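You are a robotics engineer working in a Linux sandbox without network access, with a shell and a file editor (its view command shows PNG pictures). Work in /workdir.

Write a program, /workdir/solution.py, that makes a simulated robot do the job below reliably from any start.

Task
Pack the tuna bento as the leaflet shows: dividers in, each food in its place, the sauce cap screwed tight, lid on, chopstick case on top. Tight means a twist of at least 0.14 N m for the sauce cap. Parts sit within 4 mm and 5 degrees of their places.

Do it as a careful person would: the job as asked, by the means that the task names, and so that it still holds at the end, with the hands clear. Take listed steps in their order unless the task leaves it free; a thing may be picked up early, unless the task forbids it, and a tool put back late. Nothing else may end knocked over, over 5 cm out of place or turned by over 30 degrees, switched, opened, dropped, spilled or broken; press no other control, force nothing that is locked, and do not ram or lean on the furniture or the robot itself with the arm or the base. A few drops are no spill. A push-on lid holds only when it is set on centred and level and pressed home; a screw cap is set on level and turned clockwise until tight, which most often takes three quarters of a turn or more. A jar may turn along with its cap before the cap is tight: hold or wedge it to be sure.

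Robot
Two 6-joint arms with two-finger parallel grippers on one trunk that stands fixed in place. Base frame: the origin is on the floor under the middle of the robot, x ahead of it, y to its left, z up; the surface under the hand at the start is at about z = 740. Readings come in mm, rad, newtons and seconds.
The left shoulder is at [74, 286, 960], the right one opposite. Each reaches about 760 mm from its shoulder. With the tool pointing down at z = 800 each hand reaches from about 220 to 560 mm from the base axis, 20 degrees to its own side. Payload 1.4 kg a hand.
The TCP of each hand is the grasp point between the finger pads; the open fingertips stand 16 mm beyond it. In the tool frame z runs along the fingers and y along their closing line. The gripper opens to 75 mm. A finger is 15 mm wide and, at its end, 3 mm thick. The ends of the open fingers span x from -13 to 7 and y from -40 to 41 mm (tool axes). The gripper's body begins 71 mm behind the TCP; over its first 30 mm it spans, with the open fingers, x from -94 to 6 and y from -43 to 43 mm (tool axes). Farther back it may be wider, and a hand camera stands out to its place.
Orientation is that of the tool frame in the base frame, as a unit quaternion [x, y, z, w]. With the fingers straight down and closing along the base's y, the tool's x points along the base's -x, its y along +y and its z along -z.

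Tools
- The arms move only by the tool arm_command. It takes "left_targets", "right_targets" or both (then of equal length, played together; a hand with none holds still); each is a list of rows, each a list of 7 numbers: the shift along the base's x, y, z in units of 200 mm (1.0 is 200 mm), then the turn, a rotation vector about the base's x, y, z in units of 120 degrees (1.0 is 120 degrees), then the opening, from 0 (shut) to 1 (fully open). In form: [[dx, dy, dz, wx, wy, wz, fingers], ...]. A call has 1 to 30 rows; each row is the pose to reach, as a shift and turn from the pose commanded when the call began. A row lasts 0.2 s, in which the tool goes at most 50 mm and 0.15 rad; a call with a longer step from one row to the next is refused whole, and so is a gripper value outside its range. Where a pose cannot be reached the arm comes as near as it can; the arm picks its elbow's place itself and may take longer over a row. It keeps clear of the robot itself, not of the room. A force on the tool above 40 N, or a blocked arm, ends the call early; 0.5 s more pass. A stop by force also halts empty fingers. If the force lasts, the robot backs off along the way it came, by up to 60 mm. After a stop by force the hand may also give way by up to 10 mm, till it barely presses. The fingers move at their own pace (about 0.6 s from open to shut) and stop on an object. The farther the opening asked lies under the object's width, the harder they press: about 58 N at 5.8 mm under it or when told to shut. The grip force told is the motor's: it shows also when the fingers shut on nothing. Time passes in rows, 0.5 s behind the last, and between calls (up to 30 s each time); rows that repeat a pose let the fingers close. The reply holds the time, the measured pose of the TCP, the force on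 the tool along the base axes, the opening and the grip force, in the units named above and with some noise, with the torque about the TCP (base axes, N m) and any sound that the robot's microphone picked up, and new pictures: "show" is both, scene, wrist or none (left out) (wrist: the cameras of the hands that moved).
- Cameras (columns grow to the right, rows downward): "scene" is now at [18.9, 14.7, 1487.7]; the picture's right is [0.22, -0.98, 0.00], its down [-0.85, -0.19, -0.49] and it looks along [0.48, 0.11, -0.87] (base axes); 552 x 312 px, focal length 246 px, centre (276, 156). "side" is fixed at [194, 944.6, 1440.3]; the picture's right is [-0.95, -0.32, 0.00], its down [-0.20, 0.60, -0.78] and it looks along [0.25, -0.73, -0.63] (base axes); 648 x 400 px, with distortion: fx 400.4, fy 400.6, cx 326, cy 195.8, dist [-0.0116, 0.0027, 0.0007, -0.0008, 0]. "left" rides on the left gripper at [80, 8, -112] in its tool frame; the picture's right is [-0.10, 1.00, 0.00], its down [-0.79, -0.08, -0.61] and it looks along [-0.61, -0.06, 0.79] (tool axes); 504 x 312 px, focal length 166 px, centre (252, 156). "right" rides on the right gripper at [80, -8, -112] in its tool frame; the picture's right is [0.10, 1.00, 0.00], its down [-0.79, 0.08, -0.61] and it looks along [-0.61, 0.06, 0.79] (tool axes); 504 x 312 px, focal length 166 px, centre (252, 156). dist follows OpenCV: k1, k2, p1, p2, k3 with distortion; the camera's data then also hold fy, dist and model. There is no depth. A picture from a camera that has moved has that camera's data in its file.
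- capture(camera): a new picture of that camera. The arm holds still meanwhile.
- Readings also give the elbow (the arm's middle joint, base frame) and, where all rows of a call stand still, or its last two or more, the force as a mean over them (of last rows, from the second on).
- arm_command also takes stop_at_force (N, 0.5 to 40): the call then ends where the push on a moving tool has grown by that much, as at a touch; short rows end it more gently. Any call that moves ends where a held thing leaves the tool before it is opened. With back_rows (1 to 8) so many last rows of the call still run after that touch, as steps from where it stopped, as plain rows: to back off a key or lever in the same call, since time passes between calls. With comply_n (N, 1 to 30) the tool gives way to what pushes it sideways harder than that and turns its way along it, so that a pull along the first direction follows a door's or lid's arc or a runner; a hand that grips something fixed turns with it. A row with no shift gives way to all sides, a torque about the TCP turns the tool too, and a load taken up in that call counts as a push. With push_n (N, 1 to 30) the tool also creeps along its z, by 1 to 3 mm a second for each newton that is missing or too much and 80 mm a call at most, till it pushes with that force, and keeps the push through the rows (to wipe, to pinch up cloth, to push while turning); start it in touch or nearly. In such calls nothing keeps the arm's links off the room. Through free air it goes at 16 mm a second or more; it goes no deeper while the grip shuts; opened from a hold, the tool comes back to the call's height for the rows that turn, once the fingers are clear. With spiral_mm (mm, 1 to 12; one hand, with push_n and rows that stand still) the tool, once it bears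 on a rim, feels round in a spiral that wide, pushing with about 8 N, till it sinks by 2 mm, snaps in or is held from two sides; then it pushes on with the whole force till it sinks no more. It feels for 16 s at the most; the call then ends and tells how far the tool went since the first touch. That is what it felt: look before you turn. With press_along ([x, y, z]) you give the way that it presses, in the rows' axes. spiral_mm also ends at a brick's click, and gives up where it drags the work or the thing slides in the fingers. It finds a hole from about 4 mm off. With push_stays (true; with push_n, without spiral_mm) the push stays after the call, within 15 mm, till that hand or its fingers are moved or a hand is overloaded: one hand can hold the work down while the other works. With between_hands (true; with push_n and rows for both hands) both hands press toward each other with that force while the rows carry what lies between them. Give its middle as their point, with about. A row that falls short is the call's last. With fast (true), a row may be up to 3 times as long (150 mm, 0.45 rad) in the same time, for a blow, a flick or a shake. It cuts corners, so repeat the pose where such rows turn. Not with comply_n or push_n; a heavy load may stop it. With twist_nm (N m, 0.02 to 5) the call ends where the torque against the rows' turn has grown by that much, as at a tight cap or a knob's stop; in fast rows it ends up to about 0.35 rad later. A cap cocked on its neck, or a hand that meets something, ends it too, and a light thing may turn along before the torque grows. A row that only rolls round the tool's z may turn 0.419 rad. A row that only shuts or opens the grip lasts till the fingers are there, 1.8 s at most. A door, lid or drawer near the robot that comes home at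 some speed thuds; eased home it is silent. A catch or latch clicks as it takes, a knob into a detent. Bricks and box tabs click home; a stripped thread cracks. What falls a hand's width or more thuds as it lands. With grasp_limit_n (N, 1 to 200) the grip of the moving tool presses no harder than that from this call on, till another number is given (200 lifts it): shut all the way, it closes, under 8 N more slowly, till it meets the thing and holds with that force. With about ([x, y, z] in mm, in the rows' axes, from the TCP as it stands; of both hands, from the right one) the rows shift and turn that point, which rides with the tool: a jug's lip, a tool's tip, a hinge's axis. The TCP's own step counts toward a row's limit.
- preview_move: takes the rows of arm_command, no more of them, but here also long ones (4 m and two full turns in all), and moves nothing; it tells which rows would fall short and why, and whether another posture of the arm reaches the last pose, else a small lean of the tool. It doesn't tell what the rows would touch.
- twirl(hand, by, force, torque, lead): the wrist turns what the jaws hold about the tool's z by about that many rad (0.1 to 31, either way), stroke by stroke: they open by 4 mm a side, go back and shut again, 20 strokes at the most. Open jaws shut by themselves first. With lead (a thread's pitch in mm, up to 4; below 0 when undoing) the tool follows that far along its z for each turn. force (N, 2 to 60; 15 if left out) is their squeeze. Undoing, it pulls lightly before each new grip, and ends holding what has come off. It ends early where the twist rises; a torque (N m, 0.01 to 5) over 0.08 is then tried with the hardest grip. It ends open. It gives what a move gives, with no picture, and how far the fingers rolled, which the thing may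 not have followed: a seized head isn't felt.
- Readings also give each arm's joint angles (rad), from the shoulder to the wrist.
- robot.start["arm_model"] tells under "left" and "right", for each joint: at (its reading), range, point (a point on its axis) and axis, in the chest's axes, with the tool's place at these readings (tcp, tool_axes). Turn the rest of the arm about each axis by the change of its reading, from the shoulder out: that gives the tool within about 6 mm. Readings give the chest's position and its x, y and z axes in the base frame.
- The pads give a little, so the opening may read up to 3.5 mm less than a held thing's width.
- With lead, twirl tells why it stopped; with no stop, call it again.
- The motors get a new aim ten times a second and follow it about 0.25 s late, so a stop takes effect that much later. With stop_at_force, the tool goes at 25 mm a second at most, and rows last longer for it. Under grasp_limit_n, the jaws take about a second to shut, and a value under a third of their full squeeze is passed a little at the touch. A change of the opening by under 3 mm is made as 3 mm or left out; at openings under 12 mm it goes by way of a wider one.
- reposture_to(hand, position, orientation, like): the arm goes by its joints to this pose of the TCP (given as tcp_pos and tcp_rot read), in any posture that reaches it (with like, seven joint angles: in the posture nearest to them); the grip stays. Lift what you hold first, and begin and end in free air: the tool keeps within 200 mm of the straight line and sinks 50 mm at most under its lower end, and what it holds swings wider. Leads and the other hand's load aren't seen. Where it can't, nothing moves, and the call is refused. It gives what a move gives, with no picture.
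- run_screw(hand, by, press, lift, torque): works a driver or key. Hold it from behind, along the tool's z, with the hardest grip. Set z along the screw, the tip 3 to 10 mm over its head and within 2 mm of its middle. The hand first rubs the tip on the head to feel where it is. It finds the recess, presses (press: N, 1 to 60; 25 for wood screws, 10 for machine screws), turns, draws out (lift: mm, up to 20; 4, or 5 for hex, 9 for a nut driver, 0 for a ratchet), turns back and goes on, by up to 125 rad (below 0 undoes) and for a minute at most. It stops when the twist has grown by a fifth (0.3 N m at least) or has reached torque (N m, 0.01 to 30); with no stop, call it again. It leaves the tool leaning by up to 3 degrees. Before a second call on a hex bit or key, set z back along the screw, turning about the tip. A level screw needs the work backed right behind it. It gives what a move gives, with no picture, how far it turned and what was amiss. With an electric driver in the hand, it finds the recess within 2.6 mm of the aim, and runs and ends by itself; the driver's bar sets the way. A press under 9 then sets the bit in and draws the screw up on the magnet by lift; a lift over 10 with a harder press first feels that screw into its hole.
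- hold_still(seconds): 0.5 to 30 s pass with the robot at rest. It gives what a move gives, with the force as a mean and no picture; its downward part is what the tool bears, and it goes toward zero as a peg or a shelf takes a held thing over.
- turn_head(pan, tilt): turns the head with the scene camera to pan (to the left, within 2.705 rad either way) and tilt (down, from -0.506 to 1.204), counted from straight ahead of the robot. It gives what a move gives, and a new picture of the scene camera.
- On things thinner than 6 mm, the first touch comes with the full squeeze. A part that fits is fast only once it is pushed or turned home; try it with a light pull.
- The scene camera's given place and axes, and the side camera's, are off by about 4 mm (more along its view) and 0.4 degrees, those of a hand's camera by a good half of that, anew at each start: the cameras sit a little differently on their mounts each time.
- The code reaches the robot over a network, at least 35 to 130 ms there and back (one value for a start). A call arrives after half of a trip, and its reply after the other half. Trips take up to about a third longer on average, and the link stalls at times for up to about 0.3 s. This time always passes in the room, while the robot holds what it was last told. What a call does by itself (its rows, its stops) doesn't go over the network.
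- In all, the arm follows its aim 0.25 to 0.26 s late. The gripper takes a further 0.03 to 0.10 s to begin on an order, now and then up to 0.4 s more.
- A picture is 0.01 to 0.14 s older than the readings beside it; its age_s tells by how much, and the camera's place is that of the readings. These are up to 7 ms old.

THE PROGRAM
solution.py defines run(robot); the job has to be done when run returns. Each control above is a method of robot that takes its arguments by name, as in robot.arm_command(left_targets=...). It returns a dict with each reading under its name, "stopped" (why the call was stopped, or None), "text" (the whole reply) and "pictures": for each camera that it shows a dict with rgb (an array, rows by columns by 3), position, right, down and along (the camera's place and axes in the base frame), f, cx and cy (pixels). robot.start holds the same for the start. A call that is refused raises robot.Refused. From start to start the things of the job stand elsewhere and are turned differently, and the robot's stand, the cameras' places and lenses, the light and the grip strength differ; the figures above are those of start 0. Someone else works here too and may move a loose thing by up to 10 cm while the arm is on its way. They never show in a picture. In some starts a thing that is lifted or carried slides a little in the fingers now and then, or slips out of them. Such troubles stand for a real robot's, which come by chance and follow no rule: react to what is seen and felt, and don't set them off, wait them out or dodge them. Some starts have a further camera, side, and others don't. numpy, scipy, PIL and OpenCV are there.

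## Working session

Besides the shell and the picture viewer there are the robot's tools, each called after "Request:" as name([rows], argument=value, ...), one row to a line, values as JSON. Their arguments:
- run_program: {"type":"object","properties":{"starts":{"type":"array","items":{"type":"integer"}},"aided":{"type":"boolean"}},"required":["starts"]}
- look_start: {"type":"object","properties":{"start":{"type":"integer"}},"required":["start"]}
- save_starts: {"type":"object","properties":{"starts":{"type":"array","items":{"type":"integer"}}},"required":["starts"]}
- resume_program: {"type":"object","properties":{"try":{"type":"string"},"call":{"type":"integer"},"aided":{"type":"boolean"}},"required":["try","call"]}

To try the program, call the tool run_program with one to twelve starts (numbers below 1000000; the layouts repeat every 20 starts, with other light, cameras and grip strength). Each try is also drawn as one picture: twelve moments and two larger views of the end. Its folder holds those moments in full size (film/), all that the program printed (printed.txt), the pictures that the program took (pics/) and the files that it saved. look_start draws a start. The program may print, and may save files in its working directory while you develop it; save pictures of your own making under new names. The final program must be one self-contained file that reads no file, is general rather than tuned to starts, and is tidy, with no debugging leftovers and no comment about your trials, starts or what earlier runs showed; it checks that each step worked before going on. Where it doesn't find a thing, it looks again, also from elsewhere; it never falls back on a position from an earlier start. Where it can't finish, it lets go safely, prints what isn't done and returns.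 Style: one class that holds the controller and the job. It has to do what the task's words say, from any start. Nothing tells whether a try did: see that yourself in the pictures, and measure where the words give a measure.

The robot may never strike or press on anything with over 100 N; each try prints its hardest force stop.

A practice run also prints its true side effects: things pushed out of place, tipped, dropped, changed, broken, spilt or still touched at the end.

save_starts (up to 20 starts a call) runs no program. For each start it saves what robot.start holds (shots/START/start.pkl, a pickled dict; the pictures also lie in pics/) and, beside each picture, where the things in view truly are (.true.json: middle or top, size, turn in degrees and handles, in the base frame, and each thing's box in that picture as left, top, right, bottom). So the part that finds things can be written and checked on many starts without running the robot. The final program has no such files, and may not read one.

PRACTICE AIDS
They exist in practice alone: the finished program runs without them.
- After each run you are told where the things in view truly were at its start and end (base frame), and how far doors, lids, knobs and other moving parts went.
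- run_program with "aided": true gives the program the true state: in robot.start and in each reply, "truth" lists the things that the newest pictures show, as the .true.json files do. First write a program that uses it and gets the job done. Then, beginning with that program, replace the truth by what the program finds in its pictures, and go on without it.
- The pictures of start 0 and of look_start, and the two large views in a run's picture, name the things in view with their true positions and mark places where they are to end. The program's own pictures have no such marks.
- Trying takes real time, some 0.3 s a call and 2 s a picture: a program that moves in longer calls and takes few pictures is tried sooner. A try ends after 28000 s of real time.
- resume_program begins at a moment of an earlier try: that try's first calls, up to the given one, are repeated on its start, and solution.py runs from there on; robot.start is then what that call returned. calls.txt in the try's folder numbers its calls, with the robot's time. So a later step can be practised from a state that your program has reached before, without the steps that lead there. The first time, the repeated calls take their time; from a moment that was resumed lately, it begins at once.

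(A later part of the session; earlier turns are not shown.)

View /workdir/tmp/a.png

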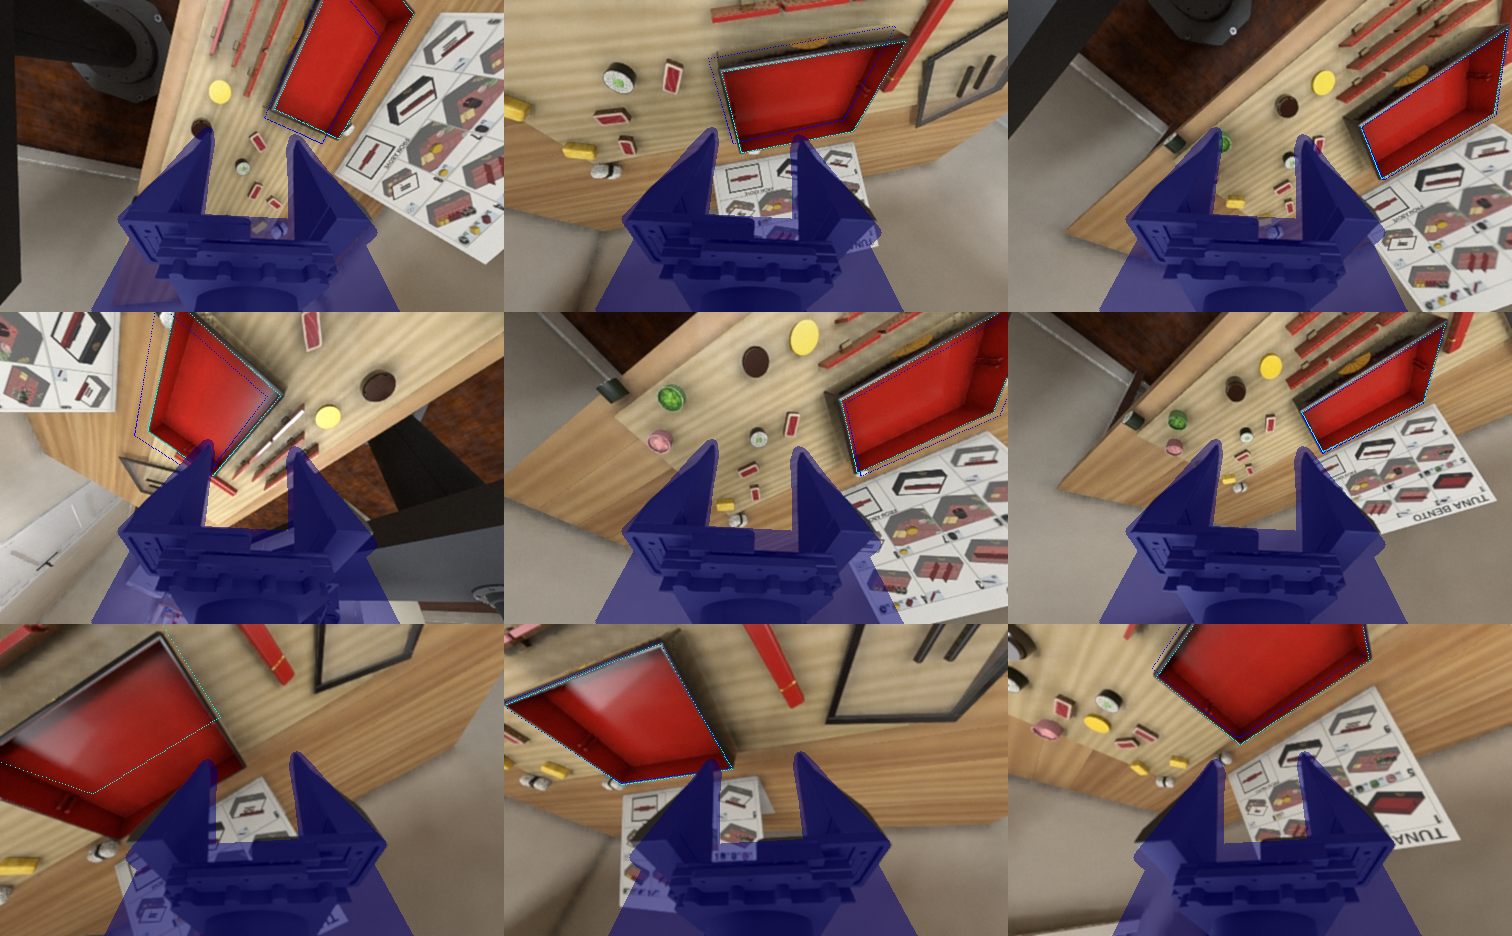

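```bash
cd /workdir; ls; cat build.sh; wc -l src/*
```

```text
__pycache__
build.sh
ctl.py
dev.py
exp
geo.py
kin.py
lib.py
mont.py
pics
runs
shots
solution.py
src
start0
summ.py
tmp
up.py
#!/bin/bash
# ./build.sh            -> final solution.py ; ./build.sh exp/NAME.py -> solution.py with dev harness
cd /workdir; cat src/[0-8]*.py > lib.py
if [ -z "$1" ]; then cat lib.py src/90_run.py > solution.py
elif [ "$1" != lib ]; then (echo "import os; os.environ['OMP_NUM_THREADS']=os.environ['OPENBLAS_NUM_THREADS']='1'"; cat lib.py harness.py "$1") > solution.py; fi
   72 src/00_head.py
   99 src/05_arm.py
  121 src/10_shapes.py
  209 src/15_vision.py
  129 src/20_class.py
  101 src/25_track.py
  731 total
```

```bash
cd /workdir; cat src/00_head.py src/05_arm.py src/10_shapes.py
```

```text
"""Packs the tuna bento as its leaflet shows.

The left arm assembles; the right arm hands it the things that lie beyond its reach.  The arms' readings
are a few degrees off, so one Kalman filter estimates their errors together with the places of all things,
from the edges of known shapes in the hand cameras' pictures.  Lengths are in mm, angles in rad.
"""
from types import SimpleNamespace

import cv2
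import numpy as np
from numpy.linalg import inv, norm
from scipy.spatial.transform import Rotation

DEG = np.pi / 180
TABLE_Z, BOARD_Z = 740.0, 750.0


# ---------------------------------------------------------------- rigid poses (4 x 4, any leading axes)

def shift(x=0.0, y=0.0, z=0.0):
    out = np.zeros(np.broadcast(x, y, z).shape + (4, 4)) + np.eye(4)
    out[..., 0, 3], out[..., 1, 3], out[..., 2, 3] = x, y, z
    return out


def turn(axis, angle):
    a, b = (axis + 1) % 3, (axis + 2) % 3
    out = np.zeros(np.shape(angle) + (4, 4)) + np.eye(4)
    out[..., a, a] = out[..., b, b] = np.cos(angle)
    out[..., b, a], out[..., a, b] = np.sin(angle), -np.sin(angle)
    return out


def twist(step):
    """The pose for a shift and a rotation vector."""
    step = np.array(step, float)
    out = shift(step[..., 0], step[..., 1], step[..., 2])
    spin = Rotation.from_rotvec(step[..., 3:].reshape(-1, 3))
    out[..., :3, :3] = spin.as_matrix().reshape(step.shape[:-1] + (3, 3))
    return out


def untwist(pose):
    spin = Rotation.from_matrix(pose[..., :3, :3].reshape(-1, 3, 3)).as_rotvec()
    return np.concatenate([pose[..., :3, 3], spin.reshape(pose.shape[:-2] + (3,))], -1)


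def carry(pose, points):
    return points @ np.swapaxes(pose[..., :3, :3], -1, -2) + pose[..., None, :3, 3]


def unit(vectors):
    return vectors / (norm(vectors, axis=-1, keepdims=True) + 1e-9)


def yaw_of(pose):
    return np.arctan2(pose[..., 1, 0] - pose[..., 0, 1], pose[..., 0, 0] + pose[..., 1, 1])


def tilt_of(pose):
    return np.arccos(np.clip(pose[..., 2, 2], -1, 1))


def wrap(angle, period=2 * np.pi):
    return (angle + period / 2) % period - period / 2


def grid(*axes):
    """All combinations of the axes' values, one flat array for each axis."""
    return [values.ravel() for values in np.meshgrid(*axes, indexing='ij')]


# ---------------------------------------------------------------- the arm

SIDE = {'left': 1, 'right': -1}
JOINT_LOW = np.array([-2.0, -1.3, 0.45, -1.47, -1.4, -1.99])
JOINT_HIGH = np.array([2.0, 1.9, 2.9, 1.49, 1.4, 1.99])
FLIP = np.diag([-1.0, 1, -1, 1])
CAMERA_MOUNT = {'left': twist([79.5, 8.0, -111.5, -0.4964, -0.5476, 1.6019]),
                'right': twist([79.5, -7.7, -112.0, -0.5334, -0.4840, 1.4158])}


def links(hand, q):
    """Poses of shoulder, elbow, pitch joint, wrist and tool."""
    q = np.moveaxis(np.asarray(q), -1, 0)
    shoulder = shift(60, 300 * SIDE[hand], 960) @ turn(2, q[0]) @ shift(20)
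    elbow = shoulder @ turn(1, q[1]) @ shift(z=264)
    pitch = elbow @ turn(1, q[2] - np.pi / 2) @ shift(245, 0, 60)
    wrist = pitch @ turn(1, q[3] - np.pi / 2) @ shift(z=-74)
    tool = wrist @ turn(0, q[4]) @ turn(2, q[5]) @ FLIP @ shift(44, 0, 166.3)
    return shoulder, elbow, pitch, wrist, tool


def forward(hand, q):
    return links(hand, q)[-1]


def inverse(hand, tool):
    """Joint angles for a tool pose; one that is too far gives an elbow angle below its range."""
    wrist = shift(-60, -300 * SIDE[hand], -960) @ tool @ shift(-44, 0, -166.3) @ FLIP
    pan = np.arctan2(wrist[..., 1, 3], wrist[..., 0, 3])
    m = turn(2, -pan) @ wrist
    pitch = np.arctan2(m[..., 0, 2], m[..., 2, 2])
    out, up = m[..., 0, 3] - 20 + 74 * np.sin(pitch), m[..., 2, 3] + 74 * np.cos(pitch)
    span, upper, fore = np.hypot(out, up), 264.0, np.hypot(245, 60)
    lift = np.arctan2(out, up) - np.arccos(np.clip((upper**2 + span**2 - fore**2) / (2 * upper * span), -1, 1))
    bend = np.arccos(np.clip((span**2 - upper**2 - fore**2) / (2 * upper * fore), -1, 1)) + np.arctan2(60, 245)
    return np.stack([pan, lift, bend, pitch + np.pi - lift - bend, -np.arcsin(np.clip(m[..., 1, 2], -1, 1)),
                     np.arctan2(m[..., 1, 0], m[..., 1, 1])], -1)


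def joint_margin(q):
    return np.minimum(q - JOINT_LOW, JOINT_HIGH - q).min(-1)


def gravity_load(hand, q):
    """Torque of the arm's own weight on each joint, N m."""
    shoulder, elbow, pitch, _, tool = links(hand, q)
    base = inv(shoulder)
    elbow, pitch, gripper = base @ elbow, base @ pitch, base @ tool @ shift(-34, 0, -116)
    at_pitch = 0.0108 * (gripper - pitch)[..., 0, 3]
    at_elbow = at_pitch + 0.02 * (pitch - elbow)[..., 0, 3]
    none = 0 * at_pitch
    return np.stack([none, at_elbow + 0.032 * elbow[..., 0, 3], at_elbow, at_pitch,
                     -0.0108 * gripper[..., 1, 3], none], -1)


def friction_lag(hand, q):
    """How far each joint comes to rest behind its command."""
    return (np.array([5.5, 6, 6, 10, 14.5, 13]) + np.array([0, 2, 1.3, 0, 0, 0]) * abs(gravity_load(hand, q))) / 1e3


# An arm's errors, six numbers each: joint offset, sag per N m, play, wander, camera mount, arm base.
ERROR_MEAN = DEG * np.array([[0] * 6, [0, 0.03, 0, 0.4, 0.05, 0], [0.16, 0.07, 0.04, 0.04, 0.09, 0.08],
                             [0] * 6, [0] * 6, [0] * 6]).ravel()
ERROR_SPREAD = np.r_[DEG * np.array([1.2, 1.8, 1.8, 2.8, 2.2, 2.5, 0, 0.08, 0.15, 0.3, 0.4, 0]),
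                     DEG * np.array([0.05] * 6 + [0.1, 0.12, 0.14, 0.2, 0.2, 0.2]),
                     [1.6, 1.3, 2.0], [0.25 * DEG] * 3, [2.5, 2.5, 2.0], [0.35 * DEG] * 3]
WANDER = slice(18, 24)


def true_tool(hand, q, slack, errors):
    """The tool's pose at these readings; slack tells at which end of its play each joint stands."""
    offset, sag, play, wander, _, base = np.moveaxis(errors.reshape(errors.shape[:-1] + (6, 6)), -2, 0)
    load = gravity_load(hand, q)
    droop = sag * load + np.array([0, 0, 0, 0.08, 0.08, 0]) * DEG * np.tanh(load / 0.08)
    foot = shift(60, 300 * SIDE[hand], 900)
    return foot @ twist(base) @ inv(foot) @ forward(hand, q + offset + droop - play * slack + wander)


def true_mount(hand, errors):
    return CAMERA_MOUNT[hand] @ twist(errors[..., 24:30])


def finger_points(opening, step):
    """Points on the edges of both fingers, in the tool's frame."""
    height = np.r_[np.arange(0, 48, step), 48, 60, 73, 87]
    front = np.interp(height, [0, 8, 16, 29, 43, 87], [-8, -11, -14, -22, -35, -78])
    rear = np.interp(height, [0, 8, 16], [4, 6, 7])
    thick = np.interp(height, [0, 12, 43, 87], [3, 3.7, 10, 21])
    half = opening / 2 + 0 * height
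    lines = [(front, half), (front, half + 3), ((front + rear) / 2, half + thick), (rear, half + thick), (rear, half)]
    one = np.vstack([np.c_[x, y, 16 - height] for x, y in lines])
    return np.stack([one, one * [1, -1, 1]])


BODY_POINTS = np.vstack([np.c_[tuple(grid(np.linspace(-94, 6, 6), np.linspace(-46, 46, 5), [-71, -101]))],
                         np.c_[tuple(grid([-84, -44, -4], [-40, 0, 40], [-140, -180, -220]))],
                         np.c_[tuple(grid([35, 65, 90, 112], [-30, 0, 30], [-96, -150]))]])


# ---------------------------------------------------------------- shapes

# Colour of each material as brightness, red over green and green over blue (see colour_features, times 100):
# means, spreads and the three correlations.
COLOURS = {
    'board': (0, 3.4, 7.6, 16, 0.7, 0.9, -0.4, -0.3, 0.6),
    'table': (-24, 8.3, 10.1, 18, 1.3, 1.2, -0.6, -0.35, 0.7),
    'floor': (-115, 17, 9, 25, 4, 2, -0.3, -0.2, 0.8),
    'grey': (-45, 0, 0.5, 35, 1.3, 2, -0.2, -0.2, 0.6),
    'red': (-77, 52, 4, 28, 7, 1.2, -0.65, 0, 0.26),
    'black': (-130, 1.5, 6, 40, 2, 4, 0, -0.5, 0.4),
    'brown': (-115, 10, 6, 30, 4.5, 3, -0.7, -0.4, 0.3),
    'flesh': (-45, 28, -0.7, 22, 7, 1.3, -0.85, 0.4, -0.5),
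    'fat': (15, 6, 3.3, 20, 1.8, 1.3, -0.5, -0.3, 0),
    'crust': (-75, 10, 11, 30, 2.8, 2.8, -0.7, -0.8, 0.7),
    'yellow': (-3, 5.5, 21, 26, 2.4, 3.5, -0.78, -0.2, 0.5),
    'white': (15, 0, 2, 22, 0.9, 1.5, -0.37, -0.59, -0.1),
    'green': (-41, -9.7, 19, 30, 4.6, 7, 0.3, -0.41, -0.9),
    'pink': (-10, 11, 0.7, 28, 2.1, 1.5, -0.57, -0.31, -0.16),
}
MATERIALS = list(COLOURS)


def solid(rings, place=np.eye(4), traced=None):
    """Faces and edges of a stack of rounded rectangles.

    A ring is (half x, half y, corner radius, z, material up to the next ring).  traced names the rings
    whose edges are to be looked for; without it, all edges are.
    """
    angle = (np.arange(4)[:, None] + np.linspace(0, 1, 7)).ravel() * np.pi / 2
    corner = np.repeat([[1, 1], [-1, 1], [-1, -1], [1, -1]], 7, 0)
    rim = np.c_[np.cos(angle), np.sin(angle)]
    nodes = np.array([carry(place, np.c_[corner * [x - r, y - r] + r * rim, np.full(28, z)])
                      for x, y, r, z, _ in rings])
    after = np.roll(nodes, -1, 1)
    faces = np.stack([nodes[:-1], after[:-1], after[1:], nodes[1:]], 2).reshape(-1, 4, 3)
    index = np.arange(len(faces)).reshape(-1, 28)
    area = norm(np.cross(faces[:, 2] - faces[:, 0], faces[:, 3] - faces[:, 1]), axis=1) / 2
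    pairs = [(nodes[k, j], after[k, j], index[k - 1, j], index[k, j])
             for k in traced or range(1, len(rings) - 1) for j in range(28)]
    for k, band in enumerate(index if traced is None else []):
        wide = [j for j in range(28) if area[band[j]] > 1e-6]
        pairs += [(nodes[k, j], nodes[k + 1, j], band[before], band[j]) for before, j in zip(np.roll(wide, 1), wide)]
    pairs = [pair for pair in pairs if area[list(pair[2:])].min() > 1e-6]
    return SimpleNamespace(faces=faces, area=area, ends=np.array([pair[:2] for pair in pairs]).reshape(-1, 2, 3),
                           sides=np.array([pair[2:] for pair in pairs], int).reshape(-1, 2),
                           material=np.repeat([MATERIALS.index(ring[4]) for ring in rings[:-1]], 28))


def block(x, y, r, z, material, place=np.eye(4), bevel=0.0):
    """A block of one material about its middle, by its half sizes."""
    wall = [(x, y, r, -z, material), (x, y, r, z - bevel, material)]
    top = [(x - bevel, y - bevel, max(r - bevel, 0), z, material)] if bevel else []
    return solid([(0, 0, 0, -z, material)] + wall + top + [(0, 0, 0, z, material)], place)


def disc(*profile):
    return solid([(r, r, r, z, material) for r, z, material in profile])


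def shape(solids, half, period, boxes=None, count=360, lined=False):
    """A thing's looks and bulk.  period is the turn about z after which it looks the same (0: any turn);
    boxes, as (middle, half sizes), stand for it where it hides or blocks something.  Behind the edges of a
    lined shape lies its own lining."""
    start = np.cumsum([0] + [len(part.faces) for part in solids])
    faces, area, material = (np.concatenate([getattr(part, key) for part in solids])
                             for key in ('faces', 'area', 'material'))
    normal = unit(np.cross(faces[:, 2] - faces[:, 0], faces[:, 3] - faces[:, 1]))
    pick = np.searchsorted(np.cumsum(area), (np.arange(count) + 0.5) / count * area.sum())
    u, v = (np.arange(count) * np.array([[0.7549], [0.5698]]) % 1)[..., None]
    a, b, c, d = np.moveaxis(faces[pick], 1, 0)
    near, far = norm(b - a, axis=1, keepdims=True), norm(c - d, axis=1, keepdims=True)
    v = v * (near + far) / (near + np.sqrt(near**2 + v * (far**2 - near**2)) + 1e-9)
    return SimpleNamespace(
        half=np.array(half, float), period=period, lined=lined, boxes=np.array(boxes or [((0, 0, 0), half)], float),
        normal=normal, middle=faces.mean(1), material=material, ends=np.concatenate([part.ends for part in solids]),
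        sides=np.concatenate([part.sides + first for part, first in zip(solids, start)]),
        points=(1 - v) * (a + u * (b - a)) + v * (d + u * (c - d)), face=pick, patch=area.sum() / count)


def frame_boxes(x, y, wall, low, high):
    z, half = (low + high) / 2, (high - low) / 2
    return ([((0, side * (y - wall / 2), z), (x, wall / 2, half)) for side in (-1, 1)]
            + [((side * (x - wall / 2), 0, z), (wall / 2, y, half)) for side in (-1, 1)])


def cup(material):
    return shape([disc((0, -13, material), (16.3, -13, material), (17.5, 13, material), (0, 13, material))],
                 (17.5, 17.5, 13), 0)


def rice_ball():
    end = [(0, 0, 0, 24), (7, 6, 5, 24), (12, 11, 8, 22), (14.7, 13.7, 9.5, 18), (15.5, 14.5, 10, 12),
           (14.8, 13.8, 10, 5)]
    rings = [(x, y, r, -z) for x, y, r, z in end] + end[::-1]
    return shape([solid([ring + ('black' if k == 5 else 'white',) for k, ring in enumerate(rings)],
                        turn(0, np.pi / 2))], (15.5, 24, 14.5), np.pi)


SHAPES = {
    'box': shape([solid([(123.5, 88, 3, -27.5, 'black'), (123.5, 88, 3, 27.5, 'black'), (119.4, 83.6, 0, 27.5, 'red'),
                         (119.4, 83.6, 0, -21.5, 'red'), (0, 0, 0, -21.5, 'red')], traced=[2])],
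                 (123.5, 88, 27.5), np.pi,
                 frame_boxes(123.5, 88, 4, -27.5, 27.5) + [((0, 0, -24.5), (123.5, 88, 3))], 900, True),
    'long divider': shape([block(117.5, 2.5, 0, 17, 'red')], (117.5, 2.5, 17), np.pi),
    'short divider': shape([block(82, 2.5, 0, 17, 'red')], (82, 2.5, 17), np.pi),
    'tuna': shape([solid([(0, 0, 0, -8, 'crust'), (11, 22, 2, -8, 'crust'), (11, 22, 2, 8, 'fat'),
                          (7.5, 18.5, 0.5, 8, 'flesh'), (0, 0, 0, 8, 'flesh')])], (11, 22, 8), np.pi),
    'omelette': shape([block(13, 21, 5, 11, 'yellow', bevel=1.5)], (13, 21, 11), np.pi),
    'rice ball': rice_ball(),
    'roll': shape([disc((0, -12, 'black'), (16, -12, 'black'), (16, 12, 'white'), (5.5, 12, 'green'),
                        (0, 12, 'green'))], (16, 16, 12), 0),
    'bean cup': cup('green'),
    'ginger cup': cup('pink'),
    'pot': shape([disc((0, -17, 'brown'), (18, -17, 'brown'), (18, 7, 'brown'), (16, 9, 'brown'), (16, 17, 'brown'),
                       (0, 17, 'brown'))], (18, 18, 17), 0),
    'cap': shape([block(20, 20, 20, 5.5, 'yellow')], (20, 20, 5.5), 0),
    'case': shape([block(100, 11, 2, 9, 'red', bevel=1.5)], (100, 11, 9), np.pi),
}
```

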